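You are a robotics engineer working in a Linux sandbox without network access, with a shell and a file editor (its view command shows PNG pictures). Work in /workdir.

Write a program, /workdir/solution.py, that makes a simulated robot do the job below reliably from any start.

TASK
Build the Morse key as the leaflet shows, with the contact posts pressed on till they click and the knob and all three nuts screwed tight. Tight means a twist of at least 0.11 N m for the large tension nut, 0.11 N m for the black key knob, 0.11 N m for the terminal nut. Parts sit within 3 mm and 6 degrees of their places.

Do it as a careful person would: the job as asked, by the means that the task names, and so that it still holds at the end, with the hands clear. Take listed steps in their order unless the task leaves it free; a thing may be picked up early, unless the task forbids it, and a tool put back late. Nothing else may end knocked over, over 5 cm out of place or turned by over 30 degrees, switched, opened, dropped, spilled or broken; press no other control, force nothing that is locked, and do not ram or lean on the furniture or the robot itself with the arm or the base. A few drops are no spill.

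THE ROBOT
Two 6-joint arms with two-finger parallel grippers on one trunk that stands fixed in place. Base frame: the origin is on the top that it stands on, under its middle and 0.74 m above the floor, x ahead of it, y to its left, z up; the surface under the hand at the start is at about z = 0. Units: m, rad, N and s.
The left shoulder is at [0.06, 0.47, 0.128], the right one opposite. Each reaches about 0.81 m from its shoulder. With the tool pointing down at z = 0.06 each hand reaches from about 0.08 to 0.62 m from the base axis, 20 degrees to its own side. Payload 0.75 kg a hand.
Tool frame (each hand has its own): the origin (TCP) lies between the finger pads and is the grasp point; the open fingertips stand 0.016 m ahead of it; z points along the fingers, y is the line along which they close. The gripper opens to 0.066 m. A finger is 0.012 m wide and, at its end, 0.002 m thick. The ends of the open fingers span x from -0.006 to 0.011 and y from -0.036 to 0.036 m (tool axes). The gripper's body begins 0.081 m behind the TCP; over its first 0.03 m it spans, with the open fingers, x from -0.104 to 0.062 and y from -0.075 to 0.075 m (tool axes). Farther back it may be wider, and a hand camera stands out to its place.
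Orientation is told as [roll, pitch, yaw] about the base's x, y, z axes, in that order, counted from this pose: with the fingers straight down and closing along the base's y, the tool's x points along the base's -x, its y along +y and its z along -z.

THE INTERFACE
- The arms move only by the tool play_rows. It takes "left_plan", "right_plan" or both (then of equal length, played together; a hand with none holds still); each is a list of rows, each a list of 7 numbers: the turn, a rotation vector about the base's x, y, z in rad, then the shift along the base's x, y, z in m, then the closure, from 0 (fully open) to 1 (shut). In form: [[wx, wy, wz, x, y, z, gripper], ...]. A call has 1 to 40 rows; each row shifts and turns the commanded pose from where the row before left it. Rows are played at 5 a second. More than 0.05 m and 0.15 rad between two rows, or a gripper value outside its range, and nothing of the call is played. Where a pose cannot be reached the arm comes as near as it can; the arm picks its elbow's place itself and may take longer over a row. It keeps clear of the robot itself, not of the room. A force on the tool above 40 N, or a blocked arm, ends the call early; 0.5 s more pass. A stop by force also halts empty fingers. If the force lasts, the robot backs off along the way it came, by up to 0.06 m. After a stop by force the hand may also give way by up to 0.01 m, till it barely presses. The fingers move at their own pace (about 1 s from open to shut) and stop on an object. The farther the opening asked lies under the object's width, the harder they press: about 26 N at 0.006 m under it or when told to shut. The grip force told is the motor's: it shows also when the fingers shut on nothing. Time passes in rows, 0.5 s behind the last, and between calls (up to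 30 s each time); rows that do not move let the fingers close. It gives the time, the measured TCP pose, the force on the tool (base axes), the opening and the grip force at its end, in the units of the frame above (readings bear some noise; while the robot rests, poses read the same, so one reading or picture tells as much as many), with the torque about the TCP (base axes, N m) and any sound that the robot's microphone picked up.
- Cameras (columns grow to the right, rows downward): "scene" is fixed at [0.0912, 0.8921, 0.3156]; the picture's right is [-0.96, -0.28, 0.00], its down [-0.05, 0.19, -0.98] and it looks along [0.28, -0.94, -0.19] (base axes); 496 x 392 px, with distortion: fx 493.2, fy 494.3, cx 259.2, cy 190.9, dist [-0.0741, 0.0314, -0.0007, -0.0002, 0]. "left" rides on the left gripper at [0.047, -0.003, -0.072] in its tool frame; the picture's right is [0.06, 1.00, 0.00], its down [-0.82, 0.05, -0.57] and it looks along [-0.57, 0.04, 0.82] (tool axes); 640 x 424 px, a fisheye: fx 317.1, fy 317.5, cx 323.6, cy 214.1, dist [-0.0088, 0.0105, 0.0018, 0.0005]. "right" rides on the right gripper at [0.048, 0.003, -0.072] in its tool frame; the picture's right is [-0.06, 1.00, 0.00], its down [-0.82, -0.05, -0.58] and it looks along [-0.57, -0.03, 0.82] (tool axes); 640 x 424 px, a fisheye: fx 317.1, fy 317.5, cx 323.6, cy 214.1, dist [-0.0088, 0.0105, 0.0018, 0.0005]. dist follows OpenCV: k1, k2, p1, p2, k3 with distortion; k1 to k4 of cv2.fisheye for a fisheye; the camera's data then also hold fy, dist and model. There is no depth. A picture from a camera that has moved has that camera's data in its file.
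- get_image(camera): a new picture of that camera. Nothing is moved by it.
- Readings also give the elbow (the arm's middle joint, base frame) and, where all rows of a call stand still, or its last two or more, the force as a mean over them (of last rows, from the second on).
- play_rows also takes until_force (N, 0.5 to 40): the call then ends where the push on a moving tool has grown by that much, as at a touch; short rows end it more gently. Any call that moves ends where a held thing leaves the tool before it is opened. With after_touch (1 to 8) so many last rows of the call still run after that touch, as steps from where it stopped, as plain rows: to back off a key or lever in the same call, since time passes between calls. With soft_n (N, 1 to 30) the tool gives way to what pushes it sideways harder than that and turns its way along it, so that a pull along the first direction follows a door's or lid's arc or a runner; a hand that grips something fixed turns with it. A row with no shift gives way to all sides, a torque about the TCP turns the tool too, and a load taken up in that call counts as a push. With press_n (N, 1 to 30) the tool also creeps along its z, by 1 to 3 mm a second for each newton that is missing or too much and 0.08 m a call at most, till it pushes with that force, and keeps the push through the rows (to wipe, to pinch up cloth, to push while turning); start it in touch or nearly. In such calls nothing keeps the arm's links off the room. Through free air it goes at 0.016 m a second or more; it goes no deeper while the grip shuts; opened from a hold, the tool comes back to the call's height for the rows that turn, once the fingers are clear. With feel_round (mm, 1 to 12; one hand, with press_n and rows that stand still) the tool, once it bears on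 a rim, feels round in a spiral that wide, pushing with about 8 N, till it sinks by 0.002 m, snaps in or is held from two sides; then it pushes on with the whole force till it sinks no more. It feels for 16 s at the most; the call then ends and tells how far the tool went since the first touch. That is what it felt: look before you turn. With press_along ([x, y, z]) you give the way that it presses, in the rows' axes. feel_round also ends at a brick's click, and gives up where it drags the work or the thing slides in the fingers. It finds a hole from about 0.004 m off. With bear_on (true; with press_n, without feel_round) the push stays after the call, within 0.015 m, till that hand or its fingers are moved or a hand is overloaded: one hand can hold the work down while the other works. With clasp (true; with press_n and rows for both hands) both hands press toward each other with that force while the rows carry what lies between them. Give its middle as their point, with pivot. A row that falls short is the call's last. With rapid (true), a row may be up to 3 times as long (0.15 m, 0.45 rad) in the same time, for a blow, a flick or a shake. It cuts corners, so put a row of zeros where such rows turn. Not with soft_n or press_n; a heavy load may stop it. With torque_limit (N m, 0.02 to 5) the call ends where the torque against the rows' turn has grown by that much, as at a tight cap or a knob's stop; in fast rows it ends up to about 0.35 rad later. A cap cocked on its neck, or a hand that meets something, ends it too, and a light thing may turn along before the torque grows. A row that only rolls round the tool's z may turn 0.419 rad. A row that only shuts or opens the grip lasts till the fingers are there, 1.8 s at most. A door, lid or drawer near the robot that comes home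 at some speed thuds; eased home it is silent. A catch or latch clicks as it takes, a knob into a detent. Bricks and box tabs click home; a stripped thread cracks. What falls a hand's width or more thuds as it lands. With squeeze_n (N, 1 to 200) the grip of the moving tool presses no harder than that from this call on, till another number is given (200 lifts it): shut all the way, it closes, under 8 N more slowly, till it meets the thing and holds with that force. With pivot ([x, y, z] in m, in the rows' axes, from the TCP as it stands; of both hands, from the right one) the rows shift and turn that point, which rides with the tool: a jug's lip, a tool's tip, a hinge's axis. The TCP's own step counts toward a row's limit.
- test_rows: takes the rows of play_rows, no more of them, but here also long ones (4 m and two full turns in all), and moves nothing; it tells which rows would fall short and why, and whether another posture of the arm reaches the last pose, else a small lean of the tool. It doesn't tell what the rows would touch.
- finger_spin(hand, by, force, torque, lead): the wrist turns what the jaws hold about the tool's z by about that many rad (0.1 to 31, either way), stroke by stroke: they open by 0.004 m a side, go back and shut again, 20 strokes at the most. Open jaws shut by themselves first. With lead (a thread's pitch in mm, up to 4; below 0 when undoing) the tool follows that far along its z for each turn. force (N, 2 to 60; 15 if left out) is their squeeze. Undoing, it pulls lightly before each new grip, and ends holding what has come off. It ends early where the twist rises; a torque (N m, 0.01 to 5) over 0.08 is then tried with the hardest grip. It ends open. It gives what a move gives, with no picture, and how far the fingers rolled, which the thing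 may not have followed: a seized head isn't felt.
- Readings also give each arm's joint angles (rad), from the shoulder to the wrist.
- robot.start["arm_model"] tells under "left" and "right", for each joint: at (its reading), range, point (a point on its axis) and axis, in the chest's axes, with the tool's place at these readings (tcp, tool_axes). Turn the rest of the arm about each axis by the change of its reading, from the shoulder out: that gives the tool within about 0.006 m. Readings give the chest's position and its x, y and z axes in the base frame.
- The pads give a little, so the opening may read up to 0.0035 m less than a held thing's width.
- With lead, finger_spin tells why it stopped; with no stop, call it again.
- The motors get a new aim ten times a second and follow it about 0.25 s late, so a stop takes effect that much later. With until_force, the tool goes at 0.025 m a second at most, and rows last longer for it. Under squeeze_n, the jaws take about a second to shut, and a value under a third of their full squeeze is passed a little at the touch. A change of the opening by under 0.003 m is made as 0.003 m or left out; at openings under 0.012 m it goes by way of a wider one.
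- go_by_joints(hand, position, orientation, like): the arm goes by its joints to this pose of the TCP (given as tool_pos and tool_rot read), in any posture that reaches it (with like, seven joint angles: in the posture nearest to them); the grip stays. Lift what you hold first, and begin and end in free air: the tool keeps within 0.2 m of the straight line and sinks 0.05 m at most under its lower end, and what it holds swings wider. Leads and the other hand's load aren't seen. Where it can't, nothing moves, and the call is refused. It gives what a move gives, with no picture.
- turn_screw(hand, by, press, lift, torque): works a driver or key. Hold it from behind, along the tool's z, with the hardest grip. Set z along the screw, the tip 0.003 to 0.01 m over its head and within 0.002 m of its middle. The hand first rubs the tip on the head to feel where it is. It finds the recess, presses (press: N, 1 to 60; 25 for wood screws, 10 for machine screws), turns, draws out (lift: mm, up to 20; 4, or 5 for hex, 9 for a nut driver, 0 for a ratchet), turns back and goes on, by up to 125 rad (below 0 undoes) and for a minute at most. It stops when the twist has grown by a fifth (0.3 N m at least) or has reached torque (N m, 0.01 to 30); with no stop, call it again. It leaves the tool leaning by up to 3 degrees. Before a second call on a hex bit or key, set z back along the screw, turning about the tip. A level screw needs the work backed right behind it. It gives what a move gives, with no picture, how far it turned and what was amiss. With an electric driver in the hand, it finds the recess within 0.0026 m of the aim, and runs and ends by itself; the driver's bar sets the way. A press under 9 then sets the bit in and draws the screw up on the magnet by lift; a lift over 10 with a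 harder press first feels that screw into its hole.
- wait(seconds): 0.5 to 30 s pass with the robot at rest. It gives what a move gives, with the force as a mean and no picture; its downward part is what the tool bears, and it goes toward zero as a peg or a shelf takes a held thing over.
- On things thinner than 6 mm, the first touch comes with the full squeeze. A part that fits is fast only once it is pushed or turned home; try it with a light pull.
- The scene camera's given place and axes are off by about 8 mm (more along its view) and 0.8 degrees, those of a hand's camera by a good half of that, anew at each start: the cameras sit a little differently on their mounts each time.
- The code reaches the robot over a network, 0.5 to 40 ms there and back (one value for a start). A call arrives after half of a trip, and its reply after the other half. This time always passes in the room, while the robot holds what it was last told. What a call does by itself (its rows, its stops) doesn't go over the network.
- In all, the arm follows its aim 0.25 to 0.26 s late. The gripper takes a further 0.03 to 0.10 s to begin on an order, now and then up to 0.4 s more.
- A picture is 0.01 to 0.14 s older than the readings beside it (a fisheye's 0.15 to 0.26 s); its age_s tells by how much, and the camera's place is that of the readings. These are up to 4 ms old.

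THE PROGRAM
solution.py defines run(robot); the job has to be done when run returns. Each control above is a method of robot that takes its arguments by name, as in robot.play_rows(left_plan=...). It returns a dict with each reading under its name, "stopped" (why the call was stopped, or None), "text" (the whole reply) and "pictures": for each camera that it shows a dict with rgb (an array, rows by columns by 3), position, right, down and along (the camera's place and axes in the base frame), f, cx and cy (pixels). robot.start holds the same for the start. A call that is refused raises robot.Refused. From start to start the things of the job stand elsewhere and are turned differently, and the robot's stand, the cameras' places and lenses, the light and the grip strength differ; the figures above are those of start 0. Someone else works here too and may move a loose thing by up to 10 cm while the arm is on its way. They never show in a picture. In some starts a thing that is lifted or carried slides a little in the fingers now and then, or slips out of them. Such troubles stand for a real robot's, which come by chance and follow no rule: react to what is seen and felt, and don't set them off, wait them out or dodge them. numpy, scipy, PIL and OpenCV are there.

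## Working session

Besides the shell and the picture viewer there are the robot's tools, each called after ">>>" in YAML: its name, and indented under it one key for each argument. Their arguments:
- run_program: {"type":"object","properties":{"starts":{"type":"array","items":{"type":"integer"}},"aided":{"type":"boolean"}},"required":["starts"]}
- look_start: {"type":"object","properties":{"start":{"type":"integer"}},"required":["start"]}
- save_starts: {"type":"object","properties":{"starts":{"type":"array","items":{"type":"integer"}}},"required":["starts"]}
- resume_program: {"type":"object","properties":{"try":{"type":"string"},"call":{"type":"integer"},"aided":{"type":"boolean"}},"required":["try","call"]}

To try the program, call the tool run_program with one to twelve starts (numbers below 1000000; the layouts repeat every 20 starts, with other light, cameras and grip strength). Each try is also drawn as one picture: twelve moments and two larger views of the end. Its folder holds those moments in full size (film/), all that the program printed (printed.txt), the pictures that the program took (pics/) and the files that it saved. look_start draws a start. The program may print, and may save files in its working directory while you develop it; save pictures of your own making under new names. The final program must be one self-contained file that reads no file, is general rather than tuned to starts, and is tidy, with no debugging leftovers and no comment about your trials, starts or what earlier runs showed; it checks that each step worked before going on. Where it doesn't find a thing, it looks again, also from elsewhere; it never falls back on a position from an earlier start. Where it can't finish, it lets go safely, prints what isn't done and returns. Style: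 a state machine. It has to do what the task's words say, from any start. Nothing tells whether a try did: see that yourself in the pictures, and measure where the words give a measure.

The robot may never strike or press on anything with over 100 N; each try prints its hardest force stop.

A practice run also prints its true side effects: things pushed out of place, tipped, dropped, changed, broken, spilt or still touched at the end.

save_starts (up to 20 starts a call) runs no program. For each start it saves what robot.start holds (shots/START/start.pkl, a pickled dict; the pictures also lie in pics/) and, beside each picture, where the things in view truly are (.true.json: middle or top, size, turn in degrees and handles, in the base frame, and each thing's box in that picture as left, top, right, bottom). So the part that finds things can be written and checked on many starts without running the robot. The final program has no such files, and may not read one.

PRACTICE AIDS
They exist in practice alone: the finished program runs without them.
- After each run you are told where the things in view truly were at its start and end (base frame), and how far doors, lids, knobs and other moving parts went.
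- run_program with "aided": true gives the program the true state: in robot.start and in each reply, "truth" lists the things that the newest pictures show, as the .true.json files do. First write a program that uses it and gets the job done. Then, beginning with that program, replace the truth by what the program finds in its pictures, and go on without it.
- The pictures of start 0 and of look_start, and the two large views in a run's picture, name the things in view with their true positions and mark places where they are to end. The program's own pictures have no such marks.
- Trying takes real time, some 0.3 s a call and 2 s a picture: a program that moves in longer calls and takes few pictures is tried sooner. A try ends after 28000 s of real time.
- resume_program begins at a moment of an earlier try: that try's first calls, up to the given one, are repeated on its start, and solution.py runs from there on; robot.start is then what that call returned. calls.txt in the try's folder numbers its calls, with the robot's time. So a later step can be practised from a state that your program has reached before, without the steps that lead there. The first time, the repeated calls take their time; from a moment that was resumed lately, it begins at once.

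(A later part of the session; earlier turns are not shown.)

```bash
cd /workdir; cat src/l_job.py
```

```text
# --------------------------------------------------------------------------
# The job
# --------------------------------------------------------------------------

SIDES = {"left": 1, "right": -1}
OVERVIEWS = [(0.27, 0.22, 0.28), (0.22, 0.18, 0.34), (0.33, 0.2, 0.24)]
# Where each hand surveys its half of the board: x, y, yaw and the fingers' opening.
SURVEY = [(-0.13, 0.17, 0, OPEN), (-0.01, 0.17, 0, 0.04), (0.11, 0.17, 0, OPEN),
          (0, 0.07, -1.57, 0.02), (0, 0.19, -1.57, OPEN), (0, 0.31, -1.57, OPEN)]
SURVEY_SHIFTS = [(0, 0, 0.15), (0.02, 0.05, 0.13), (-0.05, -0.04, 0.17)]
MOST_SETBACKS, MOST_PASSES = 12, 14
PITCH, STROKE, PIECE, FREE_MARGIN = 0.8 * MM, 2.8, 0.41, 7.0
FINGERTIPS = np.array([3.2, 0, 16]) * MM
ON_SEAT = np.array([1.5 * DEG, 1.5 * DEG, 2 * DEG, 0.7 * MM, 0.7 * MM, 1.5 * MM])
ON_THREAD = np.array([0.5 * DEG, 0.5 * DEG, 0.5 * DEG, MM, MM, 0.3 * MM])
TIGHT, SEATED = 0.11, 0.06


class State(enum.Enum):
    (LOCATE, SURVEY, CHOOSE, INSPECT, PLAN, PICK, CARRY, SET_DOWN, INSERT, PRESS, SCREW, TIGHTEN, CHECK,
     FINISH, GIVE_UP, END) = range(16)


class Job:
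    """The state machine: each state is a method that returns the next state."""

    def __init__(self, robot):
        self.robot, self.calibration = robot, Calibration()
        self.hands = [Hand(robot, side, self.calibration) for side in SIDES]
        self.bench = Bench(self.calibration)
        self.random = np.random.default_rng(0)
        self.state, self.done, self.surveys = State.LOCATE, 0, 0
        self.hand = self.spot = self.move = self.held = self.trouble = None
        self.overviews, self.height = [], 0.0
        self.begin_step()

    def advance(self):
        self.state = getattr(self, self.state.name.lower())()

    def begin_step(self):
        self.setbacks = self.passes = self.misses = self.slips = 0
        self.turned, self.free_twists, self.twists = 0.0, [], []

    @property
    def step(self):
        return STEPS[self.done]

    @property
    def kind(self):
        return self.step.kind

    def wanted(self):
        return [step.kind for step in STEPS[self.done:]]

    def goal(self):
        """Where the part in hand is to go."""
        return self.bench.seat(self.step) @ self.move.goal if self.move.purpose == FIT else self.move.goal

    def planner(self):
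        return Planner(self.hands, self.bench.terrain(self.spot), self.kind, self.bench.seat(self.step), self.step.rise)

    def setback(self, trouble, state):
        self.trouble, self.setbacks = trouble, self.setbacks + 1
        return state if self.setbacks <= MOST_SETBACKS else State.GIVE_UP

    def park(self, hand):
        place = self.calibration.robot() @ pose((0.27, SIDES[hand.side] * 0.42, 0.2), tool_axes())
        if norm(hand.tool[:3, 3] - place[:3, 3]) > 0.03:
            travel(hand, place, self.bench.terrain())

    def use(self, hand):
        """Work with this hand from now on; the other gets out of the way."""
        if hand is not self.hand:
            self.park(self.hands[1 - self.hands.index(hand)])
        self.hand = hand
        return hand

    def look_at(self, centre, wish, distance, hands):
        terrain = self.bench.terrain()
        hand, tool = outlook(hands, terrain, centre, wish, distance, self.hand)
        self.use(hand).aim_gap(OPEN)
        travel(hand, tool, terrain)
        return self.bench.study(hand.picture())

    def look_at_held(self):
        """Measure the part in the fingers and its seat from one picture; tells whether the part was made out."""
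        view = self.hand.picture()
        support, held = self.hand.fit_held(view, self.kind, self.held)
        if support > 0.33:
            self.held = held
        self.bench.study(view, [(self.kind.shape, self.hand.tool @ self.held)])
        if self.step.on_lever and self.move.purpose == FIT:
            self.bench.follow_lever(view, [(self.kind.shape, self.hand.tool @ self.held)])
        return support > 0.33

    def let_go(self, clearance=0.0):
        """Open the fingers and draw them back over the part and over what it sits on."""
        self.hand.relax()
        self.hand.grip(self.kind.width + NARROW)
        self.hand.back_off(max(0.025, clearance))
        self.held = None

    def lose_part(self):
        self.held = None
        self.hand.back_off(0.03)
        return self.setback(f"the {self.kind.name} slipped from the fingers", State.SURVEY)

    # ---- Finding things

    def locate(self):
        """Find the board from high above, and each camera's place on its hand."""
        x, y, z = OVERVIEWS[self.setbacks % len(OVERVIEWS)]
        self.calibration.begin((0, 0, 0))
        for hand in sorted(self.hands, key=lambda hand: SIDES[hand.side] * hand.told[1, 3]):
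            travel(hand, pose((x, SIDES[hand.side] * y, z), tool_axes()), Terrain([]))
        self.overviews = [hand.picture() for hand in self.hands]
        for hand, view in zip(self.hands, self.overviews):
            hand.fit_mount([view])
            view.camera = hand.tool @ hand.mount
            hand.mask_fingers(view)
        self.calibration.begin(locate_board(self.overviews))
        if not all([register(view) for view in self.overviews]):
            return self.setback("the board was not found", State.LOCATE)
        self.bench.furnish()
        return State.SURVEY

    def survey(self):
        """Look over the whole table and take stock of the loose parts."""
        dx, dy, height = SURVEY_SHIFTS[self.surveys % len(SURVEY_SHIFTS)]
        terrain, views = self.bench.terrain(), list(self.overviews)
        for hand in sorted(self.hands, key=lambda hand: hand is not self.hand):
            side = SIDES[self.use(hand).side]
            for x, y, yaw, gap in SURVEY:
                hand.aim_gap(gap)
                travel(hand, pose((x + dx, side * (y + dy), height), tool_axes(side * yaw)), terrain)
                views.append(hand.picture())
            if self.overviews:
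                hand.fit_mount([view for view in views if view.hand is hand], (12, 6, 3))
        for view in views:
            view.hand.mask_fingers(view)
        for view in views * (2 if self.overviews else 1):
            register(view, self.bench.mounted())
        if self.overviews:
            self.bench.leaflet = find_leaflet(views)
        for view in views:
            self.bench.paint(view)
        self.bench.take_stock(views, set(self.wanted()))
        self.surveys, self.overviews = self.surveys + 1, []
        return State.CHOOSE

    def choose(self):
        if self.done == len(STEPS):
            return State.FINISH
        found = [spot for spot in self.bench.assign(self.wanted()) if spot and spot.kind is self.kind]
        self.spot = max(found, key=lambda spot: (spot.inspected, spot.fits[self.kind][0]), default=None)
        if self.spot is None:
            return self.setback(f"the {self.kind.name} was not found", State.SURVEY)
        return State.PLAN if self.spot.inspected else State.INSPECT

    def inspect(self):
        """Make sure what the chosen thing is and how it lies, from close by and from two sides."""
        spot, views = self.spot, []
        distance = 0.056 + 0.8 * max(0, self.kind.radius - 0.02)
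        for way in (1, -1):
            wish = way * heading(spot.direction + (math.pi / 2 if self.kind is LEVER else 0)) + 1.1 * Z
            views.append(self.look_at(spot.centre, wish, distance, [self.hand] if views else self.hands))
        if not self.bench.review(spot, views, set(self.wanted())):
            self.bench.spots.remove(spot)
        return State.CHOOSE

    # ---- Moving a part

    def plan(self):
        self.passes += 1
        self.move = self.planner().plan(self.spot.pose, lambda shape: self.random.exponential(0.7 * self.setbacks, shape[1:]))
        if self.move.hand is None or self.passes > MOST_PASSES:
            self.trouble = f"no way was found to bring the {self.kind.name} to its place"
            return State.GIVE_UP
        return State.PICK

    def pick(self):
        move, kind = self.move, self.kind
        hand = self.use(move.hand)
        hand.aim_gap(kind.width + move.gap)
        travel(hand, backed_off(move.part @ move.hold, 0.03), self.bench.terrain())
        score, part = confirm(self.bench.study(hand.picture()), kind, move.part)
        if score < LEAST_SCORE:
            self.spot.inspected = False
            return self.setback(f"the {kind.name} was not where it had been seen", State.CHOOSE)
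        grasp = part @ move.hold
        hand.drive(hand.line(backed_off(grasp, 0.004), 0.009))
        hand.settle(grasp, PADS, across=0.7 * MM, height=0.7 * MM, tilt=1.2 * DEG)
        hand.grip(0)
        if not hand.holds(kind):
            hand.grip(kind.width + move.gap)
            hand.back_off(0.03)
            self.spot.inspected = False
            return self.setback(f"the {kind.name} could not be gripped", State.CHOOSE)
        self.held = between_fingers(kind, inverse(hand.tool) @ part)
        self.bench.spots.remove(self.spot)
        hand.back_off(0.015)
        return State.CARRY

    def carry(self):
        """Bring the part over its goal; if it sits otherwise in the fingers than planned, plan anew."""
        hand, move = self.hand, self.move
        over = 0.012 + self.step.rise * (move.purpose == FIT)
        if hand.holds(self.kind):
            travel(hand, shifted(self.goal() @ inverse(self.held), Z * over), self.bench.terrain(), apply(self.held, self.kind.points))
        if not hand.holds(self.kind):
            return self.lose_part()
        seen = self.look_at_held()
        change = step_between(pose(PADS), self.held @ move.hold @ pose(PADS))
        if (not seen and move.purpose == FIT) or norm(change[:3]) > 7 * DEG or norm(change[3:]) > 0.004:
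            self.move = self.planner().plan_on(move._replace(hold=inverse(self.held)), seen)
            if self.move.hand is None:
                self.move = move._replace(hold=inverse(self.held), goal=move.part, purpose=LAY)
            return State.CARRY
        return State.INSERT if move.purpose == FIT else State.SET_DOWN

    def set_down(self):
        hand, goal = self.hand, self.goal()
        tool = goal @ inverse(self.held)
        hand.drive(hand.line(shifted(tool, Z * 0.004), 0.005))
        hand.settle(shifted(tool, Z * 0.003), PADS, across=2 * MM, height=1.5 * MM, tilt=1.2 * DEG, tries=3)
        hand.lower(shifted(tool, -Z * MM), 0.002, 0.002)
        part = hand.tool @ self.held
        self.let_go()
        goal = shifted(goal, np.r_[(part - goal)[:2, 3], BOARD_TOP - apply(goal, self.kind.shape.corners)[:, 2].min()])
        self.bench.spots.append(Spot.of_part(self.kind, goal))
        self.bench.spots[-1].inspected = self.move.purpose == STAND
        return State.CHOOSE

    # ---- Fitting a part

    def insert(self):
        """Set the part's hole over the pin's tip, enter it, and lower the part to its seat or to the thread."""
        hand, step = self.hand, self.step
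        aside = heading(2.4 * self.misses) * MM * (self.misses > 1)
        tool_at = lambda height: shifted(self.goal() @ inverse(self.held), aside + Z * height)
        hand.drive(hand.line(tool_at(step.rise + 0.004), 0.005))
        hand.settle(tool_at(step.rise + 0.003), self.held[:3, 3], across=MM, height=1.5 * MM, tries=3)
        self.look_at_held()
        hand.settle(tool_at(step.rise + 0.0025), self.held[:3, 3], height=1.2 * MM)
        hand.clicked = False
        hand.lower(tool_at(step.rise - 0.004), 0.002, 0.002)
        entered = hand.above(tool_at(step.rise)) < -2 * MM
        if entered:
            hand.lower(tool_at(step.thread - 0.5 * MM), 0.006)
        self.calibration.doubt_base()
        if not hand.holds(self.kind):
            return self.lose_part()
        if not entered:
            self.misses += 1
            hand.drive(hand.line(tool_at(step.rise + 0.008), 0.005))
            self.look_at_held()
            return self.setback(f"the {self.kind.name} did not go onto its pin", State.INSERT)
        if self.kind is POST:
            return State.PRESS
        if step.thread:
            self.height = step.thread + max(0, hand.above(tool_at(step.thread)))
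            hand.relax()
            hand.grip(self.kind.width + 0.009)
            self.held = None
            return State.SCREW
        self.let_go(step.rise - self.kind.heights[0] + 0.016)
        return State.CHECK

    def press(self):
        """Press a post home: first as it is held, then with the shut fingertips on its top."""
        hand = self.hand
        if self.held is not None:
            self.bear_down(self.goal() @ inverse(self.held), 0.012)
            self.let_go()
        else:
            hand.grip(0)
            self.bench.study(hand.picture())
            top = shifted(hand.tool, apply(self.goal(), Z * POST.height) - apply(hand.tool, FINGERTIPS))
            hand.drive(hand.line(shifted(top, Z * 0.007), 0.006))
            hand.settle(shifted(top, Z * 0.005), FINGERTIPS, height=1.5 * MM)
            hand.lower(top, pace=0.002)
            self.bear_down(top, 0.021)
            hand.relax()
            hand.back_off(0.025)
        self.calibration.doubt_base()
        return State.CHECK if hand.clicked else self.setback("the contact post did not click", State.PRESS)

    def bear_down(self, home, most):
        """Push ever harder and then stir a little, till the post clicks or the fingers slide off."""
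        stir = np.diff([0 * X] + [0.003 * heading(k * math.pi / 3) for k in range(7)] + [0 * X], axis=0)
        for shift in [-Z * 0.003] * round(most / 0.003) + list(stir):
            if not (self.hand.clicked or self.hand.stopped or self.hand.above(home) < -0.003):
                self.hand.push(shift)

    def take_hold(self, roll, forward):
        """Grip the threaded part with the wrist's last joint at roll and its axis on the part's, or by forward behind it."""
        hand, kind = self.hand, self.kind
        hand.roll(roll - hand.q[5])
        view = self.bench.study(hand.picture())
        if self.step.on_lever:
            self.bench.follow_lever(view, [(kind.shape, shifted(self.goal(), Z * self.height))])
        expected = shifted(self.goal(), Z * self.height)
        part, _, support = fit_part([view], kind, expected, ON_THREAD, (10, 5, 3), self.bench.mounted())
        grip = apply(part if support > 0.35 else expected, Z * kind.heights[0])
        pads = np.array([forward, 0, PADS[2] - 0.5 * MM])
        hand.settle(upright_tool(hand, grip, roll) @ pose(-pads), pads, across=0.6 * MM, tilt=1.2 * DEG)
        hand.grip(0)
        self.calibration.doubt_base()
        return hand.holds(kind)

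    def release(self):
        self.hand.grip(self.kind.width + 0.009)
        self.hand.relax()

    def screw(self):
        """One stroke: at one go where the thread surely runs free, else in pieces, feeling for the seat."""
        hand, thread = self.hand, 2 * math.pi * self.step.thread / PITCH
        if self.turned > 2 * thread + 4 * math.pi:
            self.trouble = f"the {self.kind.name} did not come to its seat"
            return State.GIVE_UP
        if not self.take_hold(-STROKE, 0.7 * MM):
            self.release()
            return self.setback(f"the {self.kind.name} could not be gripped for screwing", State.SCREW)
        if self.turned < 2 * math.pi or self.height > self.step.thread + MM:
            hand.lower(shifted(hand.tool, -Z * (0.002 + max(0, self.height - self.step.thread))))
        seated = False
        while hand.q[5] < STROKE - 0.1 and not seated and hand.holds(self.kind):
            by = min(STROKE - hand.q[5], max(PIECE, thread - FREE_MARGIN - self.turned))
            hand.roll(by)
            self.turned += by
            seated = len(self.free_twists) > 1 and hand.twist - np.median(self.free_twists) > SEATED
            if not seated:
                self.free_twists.append(hand.twist)
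        self.height = max(0.0, self.step.thread - PITCH * self.turned / (2 * math.pi))
        self.release()
        return State.TIGHTEN if seated else State.SCREW

    def tighten(self):
        """One short, brisk stroke with a fresh grip, till the twist has surely been enough."""
        hand = self.hand
        if self.take_hold(min(hand.q[5], STROKE - PIECE), 2.5 * MM):
            hand.roll(PIECE)
            self.turned += PIECE
            self.twists.append(hand.twist - np.median(self.free_twists))
        self.release()
        self.slips += 1
        lately = np.mean(self.twists[-3:]) if self.twists else 0.0
        if len(self.twists) > 1 and lately < SEATED:
            self.slips, self.twists = 0, []
            return State.SCREW
        if (len(self.twists) > 1 and lately > TIGHT + 0.08) or (len(self.twists) > 4 and lately > TIGHT - 0.02):
            hand.back_off(0.025)
            return State.CHECK
        self.trouble = f"the {self.kind.name} could not be made tight"
        return State.TIGHTEN if self.slips < 10 else State.GIVE_UP

    def check(self):
        """See from the side that the part sits on its seat."""
        kind, seat = self.kind, self.goal()
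        across = unit(np.cross(Z, seat[:3, 0])) if kind is LEVER else unit((self.hand.tool @ self.hand.mount - seat)[:3, 3] * (1, 1, 0))
        view = self.look_at(apply(seat, kind.middle), across + Z, 0.06 + 0.5 * kind.radius, [self.hand])
        if self.step.on_lever:
            self.bench.follow_lever(view, [(kind.shape, seat)])
        seat = self.goal()
        trials = [fit_part([view], kind, shifted(seat, Z * height), ON_SEAT, (7, 3), self.bench.mounted())
                  for height in np.arange(0, self.step.rise + 0.003, 0.003)]
        part, _, support = max(trials, key=lambda trial: trial[2] + 0.08 * (trial is trials[0]))
        if support < 0.3:
            return self.setback(f"the {kind.name} was not seen on its seat", State.SURVEY)
        if part[2, 3] - seat[2, 3] > 0.0025:
            self.trouble = f"the {kind.name} does not sit down on its seat"
            return State.GIVE_UP
        self.bench.fitted.append((kind, inverse(self.calibration.base()) @ (part if kind is LEVER else seat)))
        self.done += 1
        self.begin_step()
        return State.CHOOSE

    # ---- Ending

    def finish(self):
        self.park(self.hand)
        print("The Morse key is built.")
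        return State.END

    def give_up(self):
        """Put down what is held, draw the hands away and tell what is left."""
        print(f"Not done: {', '.join(kind.name for kind in self.wanted())} ({self.trouble}).")
        if self.hand is not None:
            self.hand.back_off(0.03)
            self.park(self.hand)
        return State.END


def run(robot):
    job = Job(robot)
    while job.state is not State.END:
        job.advance()
```

```bash
cd /workdir; cat dev/lib.py dev/harness.py dev/ed.py; cat solution.py | head -40; ls runs tmp dev
```

```text
"""Loads all src modules into one namespace (as the built solution has them)."""
import glob,os
os.environ.setdefault('OPENBLAS_NUM_THREADS','1')
for _f in sorted(glob.glob('/workdir/src/*.py')):
    exec(compile(open(_f).read(),_f,'exec'),globals())
import os
np.set_printoptions(precision=2,suppress=True,linewidth=200)
def draw(view,items,scale=2,crop=None,rot=False):
    """items: (shape, pose in camera frame[, colour])"""
    im=cv2.resize(view.rgb,None,fx=scale,fy=scale,interpolation=cv2.INTER_CUBIC)
    for it in items:
        sh,L=it[:2]; col=it[2] if len(it)>2 else (255,0,255)
        idx=sh.seen_from(inverse(L)[:3,3]); uv=view.pixels(apply(L,sh.edges[idx,0]))
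        for u in uv[view.shows(uv)]:
            cv2.circle(im,tuple(np.round(((u+0.5)*scale-0.5)*8).astype(int)),7,col,-1,cv2.LINE_AA,3)
    if crop is not None:
        c,w=crop; im=cv2.getRectSubPix(im,(int(2*w*scale),)*2,tuple(float(x) for x in (np.array(c)+0.5)*scale))
    return im[::-1,::-1].copy() if rot else im
def look_at(view,c,half,n,up=Z,T=None):
    """pinhole crop centred on world point c; half-width in m at that point"""
    T=view.camera if T is None else T
    d=unit(c-T[:3,3]); r=unit(np.cross(d,up+1e-3*T[:3,1])); dn=np.cross(d,r)
    u,w=np.meshgrid(np.linspace(-half,half,n),np.linspace(-half,half,n))
    pts=c+u[...,None]*r+w[...,None]*dn
    im=cv2.remap(view.rgb,view.pixels(apply(inverse(T),pts)).astype(np.float32),None,cv2.INTER_CUBIC)
    def proj(P):
        q=P-T[:3,3]; s=norm(c-T[:3,3])/(q@d)
        return np.stack([q@r*s,q@dn*s],-1)/half*(n-1)/2+(n-1)/2
    return im,proj
def bright(im): return np.clip((im/255.)**.8*290,0,255).astype(np.uint8)
"""Runs the real state machine with a trace, a call log and checkpoints."""
import sys,os,re,time,pickle,traceback,shutil,glob
os.environ.setdefault('OPENBLAS_NUM_THREADS','1')
import lib
from lib import *
cv2.setNumThreads(1)
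U=np.r_[[1/DEG]*3,[1000]*3]
def f(x,n=1): return '['+' '.join('%.*f'%(n,v) for v in np.ravel(x))+']'
def short(k): return {'large tension nut':'tnut','red collar':'red','green collar':'green'}.get(k.name,k.name.split()[-1])
def lie(k,T): return '%s t%.0f d%.0f'%(f(apply(T,Z*k.height/2)*1e3),angle_between(T[:3,2],Z)/DEG,math.degrees(math.atan2(*(T[1::-1,2] if k.round else T[1::-1,0]))))
def describe(m):
    if m.hand is None: return 'NONE'
    G=m.part@m.hold; D=m.goal@m.hold; ln=lambda T:math.degrees(math.atan2(-T[2,0],-T[2,2]))
    return '%s%s %.1f(%d,%d>%d%s)'%(m.hand.side[0].upper(),['fit','stand','lay'][m.purpose],m.cost,math.degrees(math.asin(G[2,1])),ln(G),ln(D),'n' if m.gap==NARROW else '')+('' if m.purpose==FIT else '@%d,%d'%tuple(m.goal[:2,3]*1e3))
CONST={k:v for k,v in vars(lib).items() if isinstance(v,(Kind,Shape))}
class Saver(pickle.Pickler):
    def persistent_id(s,o):
        if isinstance(o,Terrain): return 'terrain'
        if isinstance(o,Tap): return 'robot'
        if isinstance(o,(Kind,Shape)): return next((k for k,v in CONST.items() if v is o),None)
def restore(fn,robot=None):
    class L(pickle.Unpickler):
        def persistent_load(s,k): return robot if k=='robot' else CONST.get(k)
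    job,extra=L(open(fn,'rb')).load(); job.bench.furnish(); reorder(extra['order']); return job,extra
ALL=list(STEPS)
def reorder(order): STEPS[:]=[ALL[k] for k in (order or [])+[k for k in range(13) if k not in (order or [])]]
class Tap:
    def __init__(s,robot):
        s._r=robot; s.start=robot.start; s.Refused=robot.Refused; s.count=0; s.file=open('log.pkl','wb'); s.out=open('trace.txt','w'); s.clock=0; s.kit=None; s.truth=[]; s.job=None
        s._add('start',{},robot.start,0)
    def say(s,*a): print(*a,file=s.out,flush=True)
    def _add(s,name,kw,r,dt):
        q=dict(r,pictures={c:{a:b for a,b in p.items() if a!='rgb'} for c,p in r['pictures'].items()})
        pickle.dump(dict(name=name,kw=kw,r=q,dt=dt,n=s.count),s.file); s.file.flush(); s.clock=r.get('clock',s.clock); s.last=r
        for t in r.get('truth',[]):
            if 'board' in t['name'] and s.kit is None: s.kit=np.array([*t['centre'][:2],0])
        if r['pictures']: s.truth=r.get('truth',[])
        odd=[l for l in r['text'].split('\n') if l and not re.match(r'(clock|left_|right_|chest|left joints|right joints|taken|stops so far|head pan)',l)]
        if odd and name!='start': s.say('   !!%d'%s.count,' | '.join(odd)[:300])
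    def true(s,k,p):
        c=[t for t in s.truth if t['name']==k.name]
        if not c or s.kit is None: return 'true ?'
        t=min(c,key=lambda t:norm(np.array(t['centre'])-s.kit-p)); return 'true %s t%d y%d'%(f((np.array(t['centre'])-s.kit)*1e3,0),t['tilt'],t['yaw'])
    def __getattr__(s,name):
        g=getattr(s._r,name)
        def call(**kw):
            t=time.time(); s.count+=1; r=g(**kw); s._add(name,kw,r,time.time()-t); return r
        return call
def hook(owner,name,after,before=None):
    g=getattr(owner,name)
    def h(*a,**k):
        b=before(*a,**k) if before else None; r=g(*a,**k); after(r,b,*a,**k); return r
    setattr(owner,name,h)
def instrument(R):
    say=R.say
    def reg(r,b,v,*a):
        if R.job.state not in(State.SURVEY,) or not r: say('   #%d reg'%R.count,r,f(step_between(b[0],v.camera)*U),'base',f(v.hand.calibration.numbers[3:6]*(1e3,1e3,1/DEG)))
    hook(lib,'register',reg,lambda v,*a:(v.hand.calibration.tool(v.hand,v.q)@v.hand.mount,))
    hook(lib,'confirm',lambda r,b,v,k,T:say('   confirm %.2f'%r[0],lie(k,r[1]),'by',f((r[1]-T)[:3,3]*1e3),R.true(k,T[:3,3])))
    hook(Hand,'fit_held',lambda r,b,h,v,k,T:say('   held %.2f'%r[0],f(step_between(T@pose(k.middle),r[1]@pose(k.middle))*U),'gap %.1f'%(h.gap*1e3),lie(k,h.tool@r[1]),R.true(k,h.tool[:3,3])))
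    hook(Hand,'settle',lambda r,b,h,G,p=(0,0,.012),**k:say('   settle',r,R.count-b,f(step_between(G@pose(p),h.tool@pose(p))*U)),lambda *a,**k:R.count)
    hook(Hand,'lower',lambda r,b,h,G,*a,**k:say('   lower',R.count-b,f(step_between(G,h.tool)*U),'F',R.last.get(h.side+'_ft_force'),'click' if h.clicked else ''),lambda *a,**k:R.count)
    hook(Hand,'grip',lambda r,b,h,g:g==0 and say('   grip %.1f'%(h.gap*1e3),R.last[h.side+'_grasp_force']))
    def rolled(r,b,h,by):
        if h.closure==1: say('   roll %.2f tw %.2f gap %.1f'%(by,h.twist,h.gap*1e3),f((h.tool[:3,3]-b)*1e3),'at %.2f lag %.0f'%((R.job.turned+by)/6.283,h.slack[5]*1e3))
    hook(Hand,'roll',rolled,lambda h,by:h.tool[:3,3])
    hook(Hand,'push',lambda r,b,h,s:say('    push',f(s*1e3,0),f((h.tool[:3,3]-b)*1e3),'F',R.last.get(h.side+'_ft_force')),lambda h,s:h.tool[:3,3])
    hook(Planner,'plan',lambda r,*a:say('   plan',describe(r))); hook(Planner,'plan_on',lambda r,*a:say('   plan_on',describe(r)))
    hook(lib,'travel',lambda r,b,h,G,*a:r or say('   travel short',h.side,f(step_between(G,h.tool)*U)))
    def fits(s): return ' '.join('%s %.2f'%(short(k),v[0]) for k,v in sorted(s.fits.items(),key=lambda kv:-kv[1][0]))
    hook(Bench,'review',lambda r,b,B,s,*a:say('   review',r,fits(s),lie(s.kind,s.pose),R.true(s.kind,s.centre)))
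    hook(Bench,'take_stock',lambda r,b,B,*a:say('   stock',len(B.clutter),'; '.join('%s %.2f %s'%(short(s.kind),s.fits[s.kind][0],f(s.centre[:2]*1e3,0)) for s in B.spots)))
    def fitted(r,b,V,k,T,spread,*a):
        if any(spread is getattr(lib,n) for n in('ON_SEAT','ON_THREAD','LEVER_PLAY')) and (spread is not ON_SEAT or abs(T[2,3]-R.job.goal()[2,3])<1e-4):
            say('   fit %s %.2f'%(short(k),r[2]),f(step_between(T,r[0])*U),lie(k,r[0]),R.true(k,T[:3,3]))
    hook(lib,'fit_part',fitted)
def main(robot,order=None,stop=99,minutes=75,resume=None,until=None):
    R=Tap(robot); t0=time.time(); os.makedirs('ck',exist_ok=True); shutil.copytree('/workdir/src','src',dirs_exist_ok=True)
    if resume:
        job,extra=restore(resume,R); R.kit,R.count,order=extra['kit'],extra['count'],extra['order']
    reorder(order)
    if not resume: job=Job(R)
    R.job=job; instrument(R); why='end'
    try:
        while job.state is not State.END:
            if job.done>=stop or time.time()-t0>60*minutes or os.path.exists('/workdir/tmp/halt') or (until and until(job)): why='halt'; break
            if not job.overviews: Saver(open('ck/%04d_%s.pkl'%(R.count,job.state.name),'wb')).dump((job,dict(kit=R.kit,count=R.count,order=order)))
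            if job.state is not State.CHOOSE: R.say('%s %s call %d sim %.0f real %.0f cpu %.0f'%(job.state.name,short(job.kind) if job.done<13 else '',R.count,R.clock,time.time()-t0,time.process_time()))
            n=job.setbacks; job.advance()
            if job.setbacks>n: R.say('   SETBACK',job.trouble)
    except Exception:
        why=traceback.format_exc()[-900:]
    import resource
    line='%s done %d %s sim %.0f real %.0f cpu %.0f mem %d'%(why,job.done,job.state.name,R.clock,time.time()-t0,time.process_time(),resource.getrusage(0).ru_maxrss/1024); R.say(line); print(line)
def number(): return int(os.getcwd().split('start')[-1])
def sub(fn,a,b,n=1):
    fn=fn if '/' in fn else __import__('glob').glob('/workdir/src/%s_*.py'%fn)[0]
    s=open(fn).read(); assert s.count(a)>=1,(fn,a); open(fn,'w').write(s.replace(a,b) if n==0 else s.replace(a,b,n))
def between(fn,a,b,new):
    """replace from the start of a up to (not including) b"""
    fn=fn if '/' in fn else __import__('glob').glob('/workdir/src/%s_*.py'%fn)[0]
    s=open(fn).read(); i=s.index(a); j=s.index(b,i+1) if b else len(s); open(fn,'w').write(s[:i]+new+s[j:])
import sys; sys.path.insert(0,'/workdir/dev')
from harness import *
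def run(robot):
    job=Job(robot); rng=np.random.default_rng(number()); out=[]; t0=time.time()
    for h in job.hands: travel(h,pose((0.3,SIDES[h.side]*0.42,0.2),tool_axes()),Terrain([]))
    while time.time()-t0<240 and len(out)<700:
        h=job.hands[len(out)%2]
        near=rng.random()<0.75
        r=rng.uniform(0.1,0.33) if near else rng.uniform(0.3,0.6); a=rng.uniform(-0.3,1.45)
        p=h.arm.shoulder*(1,1,0)+r*heading(-SIDES[h.side]*a)+Z*rng.uniform(0.02,0.12)
        T=pose(p,about(2,rng.uniform(0,6.28))@about(0,rng.normal()*0.2)@tool_axes(0,rng.uniform(-1,1)))
        q=h.arm.backward(T)
        if not((q>LOWEST_ANGLES)&(q<HIGHEST_ANGLES)).all() or norm(h.arm.forward(q)[0][:3,3]-p)>1e-3: continue
        qs=np.linspace(h.q,q,13); P=[h.arm.forward(x)[0] for x in qs]
        rows=[[float(x) for x in step_between(A,B)]+[0.0] for A,B in zip(P,P[1:])]
        try: text=robot.test_rows(**{h.side+'_plan':rows})['text']
        except robot.Refused as e: text='REFUSED '+str(e)
        out.append((h.side,qs,text))
    pickle.dump((out,{k:v for k,v in robot.start.items() if k!='pictures'}),open('body.pkl','wb')); print(len(out))
dev:
__pycache__
bundle.py
cal.py
calls.py
devlib.py
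ed.py
exp.py
harness.py
heldz.py
joints.py
kin0.py
kinfit.py
lib.py
mock.py
moves.py
names.py
percept.py
plans.py
screws.py
show.py
sn.py
view.py
views.py

runs:
002_start1
003_start1
004_start1
004_start12
004_start16
004_start8
005_start12
005_start18
005_start2
005_start3
005_start4
005_start8
006_start1
007_start12
007_start20
007_start3
008_start12
008_start3
009_start1
009_start4
010_start1
011_start1
012_start1
013_start1
013_start8
014_start1
015_start1
016_start1
017_start1
018_start1
019_start0
019_start1
019_start10
019_start11
019_start12
019_start14
019_start18
019_start19
019_start4
019_start5
019_start6
019_start8
020_start1
020_start2
020_start3
021_start0
021_start10
021_start11
021_start12
021_start13
021_start14
021_start18
021_start19
021_start4
021_start5
021_start6
021_start8
022_start1
022_start2

tmp:
a.py
all.py
b.py
b1.py
b2.py
basep.pkl
baseviews.pkl
body.pkl
c.py
crops.pkl
d.py
e.py
f.py
f0.py
ft.py
g.py
h.py
i.py
j.py
k.py
kin.pkl
l.py
leaf0.png
leaf1.png
leaf2.png
leaf3.png
m.py
m0.png
m1.png
mem.py
mount.pkl
n.py
o.png
o.py
o1.py
o2.py
o3.py
o4.py
p.py
pa.txt
parts.pkl
pb.txt
q.py
reg.pkl
s1.py
s2.py
scenes0.png
scenes1.png
side.py
stand.pkl
views_005_start2.pkl
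views_005_start3.pkl
views_019_start0.pkl
views_019_start1.pkl
views_019_start10.pkl
views_019_start11.pkl
views_019_start12.pkl
views_019_start14.pkl
views_019_start18.pkl
views_019_start19.pkl
views_019_start4.pkl
views_019_start5.pkl
views_019_start6.pkl
views_019_start8.pkl
```

```bash
cd /workdir; cp -r src tmp/src_021; cat dev/calls.py; cat dev/names.py; cat dev/moves.py; cat tmp/o3.py; cat dev/mock.py | head -50; df -h /workdir | tail -1; du -sh runs
```

```text
"""calls.py run a b side: per-call true tool pose (by the nearest checkpoint's calibration)."""
import sys; sys.path.insert(0,'/workdir/dev')
from harness import *
def log(run):
    L=[]; fl=open('/workdir/runs/%s/log.pkl'%run,'rb')
    while True:
        try: L.append(pickle.load(fl))
        except Exception: return {e['n']:e for e in L}
def ck(run,n):
    fs=sorted(glob.glob('/workdir/runs/%s/ck/*.pkl'%run),key=os.path.getmtime); return restore([x for x in fs if int(os.path.basename(x)[:4])<=n][-1])
def picture(run,L,n):
    (side,p),=L[n]['r']['pictures'].items(); k=sum(1 for m in L if 0<m<n and L[m]['name']=='get_image')
    fs=sorted((x for x in glob.glob('/workdir/runs/%s/pics/*.png'%run) if not os.path.basename(x).startswith('000_')),key=lambda x:int(os.path.basename(x).split('_')[0]))
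    assert side in fs[k]; return side,dict(p,rgb=cv2.imread(fs[k])[...,::-1].copy())
def view_at(run,L,n,job=None,study=True):
    """the picture of call n as the program would have it"""
    job=job or ck(run,n-1)[0]; side,p=picture(run,L,n); h=[h for h in job.hands if h.side==side][0]
    h.read([L[m]['r'] for m in range(n,-1,-1) if L[m]['name']!='get_image'][0]); v=View(p); v.camera=h.tool@h.mount; v.hand,v.q,v.gap=h,h.q,h.gap
    return (job.bench.study(v) if study else v),job
def states(run): return [(m[1],m[2],int(m[3])) for l in open('/workdir/runs/%s/trace.txt'%run) for m in [re.match(r'([A-Z_]+) (\w*) call (\d+)',l)] if m]
def pics(L,a,b): return [n for n in range(a+1,b+1) if n in L and L[n]['name']=='get_image']
def grid_save(ims,cols,fn):
    ims=ims+[0*ims[0]]*(-len(ims)%cols); cv2.imwrite(fn,np.vstack([np.hstack(ims[i:i+cols]) for i in range(0,len(ims),cols)])[...,::-1])
def overlay(v,items,c,half,n=330,gain=True):
    im,proj=look_at(v,c,half,n); im=bright(im) if gain else im
    for sh,T in items:
        P=apply(T,sh.edges[sh.seen_from(apply(inverse(T),v.camera[:3,3])),0])
        for u in proj(P): cv2.circle(im,tuple(int(x) for x in np.round(u*8)),7,(255,0,255),-1,cv2.LINE_AA,3)
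    return im
if __name__=='__main__':
    run,a,b=sys.argv[1],int(sys.argv[2]),int(sys.argv[3]); L=log(run); job,ex=ck(run,a)
    for n in range(a,b+1):
        e=L[n]; r=e['r']
        if e['name']=='get_image':
            print(n,'pic',' '.join('%s t%d y%d z%s'%(f((np.array(t['centre'])-ex['kit'])*1e3,0),t['tilt'],t['yaw'],t['foot_top_z']) for t in r.get('truth',[]) if t['name']==job.kind.name)); continue
        (k,rows),=e['kw'].items(); h=[h for h in job.hands if k.startswith(h.side)][0]; h.read(r); S=np.sum(rows,0)
        print(n,h.side[0],len(rows),'cmd',f(S[3:6]*1e3),'tip',f(apply(h.tool,(.0032,0,.016))*1e3),'F',r[h.side+'_ft_force'],'tw %.2f gap %.1f q5 %.2f'%(h.twist,h.gap*1e3,h.q[5]),' '.join(l for l in r['text'].split('\n') if l.startswith(('heard','stopped'))))
import builtins,symtable,glob,re
src=''.join(open(x).read() for x in sorted(glob.glob('/workdir/src/*.py'))); T=symtable.symtable(src,'all','exec'); own={s.get_name() for s in T.get_symbols() if s.is_assigned() or s.is_imported() or s.is_namespace()}; top=own|set(dir(builtins))
def walk(t):
    for s in t.get_symbols():
        if s.is_global() and s.get_name() not in top: print('undefined',s.get_name(),t.get_name())
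    for c in t.get_children(): walk(c)
walk(T)
for n in sorted(own|set(re.findall(r'def (\w+)',src))):
    if len(re.findall(r'\b%s\b'%n,src))<2 and not re.search(r'State\.%s\b'%n.upper(),src): print('unused',n)
for n in set(re.findall(r'(?:self|hand|spot|view|bench)\.(\w+)',src)):
    if not re.search(r'def %s\b|\.%s\b[^=\n(]* = '%(n,n),src): print('never set',n)
"""moves.py run [name...]: where things truly moved, other than the part being handled."""
import sys; sys.path.insert(0,'/workdir/dev')
from calls import *
def moves(run,names=()):
    L=log(run); S=states(run); last={}; kit=None; out=[]
    for n,e in L.items():
        T=e['r'].get('truth',[]) if e['r']['pictures'] else []
        for t in T:
            if 'board' in t['name'] and kit is None: kit=np.array([*t['centre'][:2],0])
        st=([s for s in S if s[2]<n] or [('','',0)])[-1]
        for t in T:
            if 'tilt' not in t or kit is None: continue
            p=(np.array(t['centre'])-kit)*1e3; nm=t['name'].split()[-1] if 'collar' not in t['name'] and 'tension' not in t['name'] else 'tnut' if 'tension' in t['name'] else t['name'].split()[0]
            c=last.setdefault(nm,[]); o=min(c,key=lambda o:norm(o[0]-p),default=None)
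            if o is None or (nm in('post','nut') and len(c)<2 and norm(o[0]-p)>3 and n<60): c.append([p,t['tilt'],t['yaw'],n]); continue
            if norm(o[0]-p)>(2.5 if nm in('base','board') else 3.5) or abs(o[1]-t['tilt'])>8 or (nm in('base','board','lever') and abs((o[2]-t['yaw']+180)%360-180)>2):
                if (nm in names) if names else (nm!=st[1] or st[0] in('INSPECT','SURVEY')) and (p[2]<35 or nm in('base','lever') or o[0][2]<35 and p[2]<28): out.append('%s %d-%d %s %s>%s t%d y%d'%(nm,o[3],n,st[0][:4]+':'+st[1],f(o[0],0),f(p,0),t['tilt'],t['yaw']))
                o[:3]=p,t['tilt'],t['yaw']
            o[3]=n
    return out
if __name__=='__main__':
    for run in sys.argv[1].split(','): print(run,'; '.join(moves(run,sys.argv[2:])))
import sys; sys.path.insert(0,'/workdir/dev')
from calls import *
import collections
K={short(k):k for k in KINDS}; R=collections.defaultdict(list); Zs=collections.defaultdict(list)
for run,name,d,T in pickle.load(open('/workdir/tmp/stand.pkl','rb')):
    v=View.__new__(View); vars(v).update(d); k=K[name]
    if T[2,2]<0: T=T@pose(Z*k.height,about(0,math.pi))
    if abs(T[2,3]-.01)>.002: continue
    T=pose(np.r_[T[:2,3],.01])
    Zs[name].append(fit_part([v],k,T,np.array([1e-4,1e-4,1e-4,.002,.002,.01]),(7,4,3))[0][2,3]*1e3-10)
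    F=fit_part([v],k,T,np.array([1e-4,1e-4,1e-4,.002,.002,1e-6]),(7,4,3))[0]
    p=Probes(v,k.shape,inverse(v.camera)@F,3); m,w=p.match(np.zeros(len(p.points)),1.0); mm=norm(v.camera[:3,3]-F[:3,3])/v.focal[0]*1e3
    for pt,a,b,e in zip(p.points,m,w,k.shape.edges[p.index]):
        ring=abs(e[1,2])<.05; near=apply(inverse(F),v.camera[:3,3])[:2]@pt[:2]>0
        R[name,(round(norm(pt[:2])*1e3,1),round(pt[2]*1e3,1),'near' if near else 'far') if ring else (round(norm(pt[:2])*1e3),0,'side')].append((a*mm,b))
for name in Zs:
    print(name,'dz %.2f +- %.2f n%d'%(np.mean(Zs[name]),np.std(Zs[name]),len(Zs[name])),'; '.join('%s %.2f(%d)'%(' '.join(map(str,k[1])),np.average(np.array(x)[:,0],weights=np.array(x)[:,1]+1e-6),np.array(x)[:,1].sum()) for k,x in sorted(R.items()) if k[0]==name and np.array(x)[:,1].sum()>25))
"""A crude stand-in robot for catching typos before a real run."""
import sys; sys.path.insert(0,'/workdir/dev'); sys.path.insert(0,'/workdir')
from lib import *
from devlib import load
import runpy,os
class Mock:
    class Refused(Exception): pass
    def __init__(s,run):
        s.start=load(run)[0]['r']; s.r=dict(s.start); s.A={h:Arm(s.start,h) for h in('left','right')}; s.n=0
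        s.T={h:s.A[h].forward(s.A[h].angles(s.start[h+'_joint angles']))[0] for h in s.A}
    def reply(s):
        s.n+=1
        for h,T in s.T.items():
            q=s.A[h].backward(T); assert q is not None,'out of reach'
            s.r[h+'_tool_pos']=list(T[:3,3]); s.r[h+'_tool_rot']=list(Rotation.from_matrix(T[:3,:3]@TOOL_DOWN).as_euler('xyz')); s.r[h+'_joint angles']=list(np.insert(q*s.A[h].signs,2,0))
        s.r['stopped']=None; s.r['clock']=s.n; s.r['text']=''; return dict(s.r,pictures={})
    def play_rows(s,**kw):
        for h in s.T:
            rows=kw.get(h+'_plan') or []; assert len(rows)<=40
            for row in rows:
                assert norm(row[3:6])<=.05 and (norm(row[:3])<=.15 or norm(row[:2])<.05) and 0<=row[6]<=1,row
                s.T[h]=moved(s.T[h],np.array(row[:6])); s.r[h+'_finger_gap']=.066*(1-row[6])
        return s.reply()
    def get_image(s,camera): return dict(pictures={camera:s.start['pictures'][camera]},truth=s.start.get('truth',[]))
    def __getattr__(s,n): return lambda **kw:s.reply()
if __name__=='__main__':
    os.makedirs('/tmp/mock',exist_ok=True); os.chdir('/tmp/mock'); m=Mock('/workdir/'+(sys.argv[1] if len(sys.argv)>1 else 'runs/004_start1'))
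    runpy.run_path('/workdir/solution.py')['run'](m); print('mock ok',m.n)
/dev/vda        252G  3.5G   78G   5% /
1.3G	runs
```

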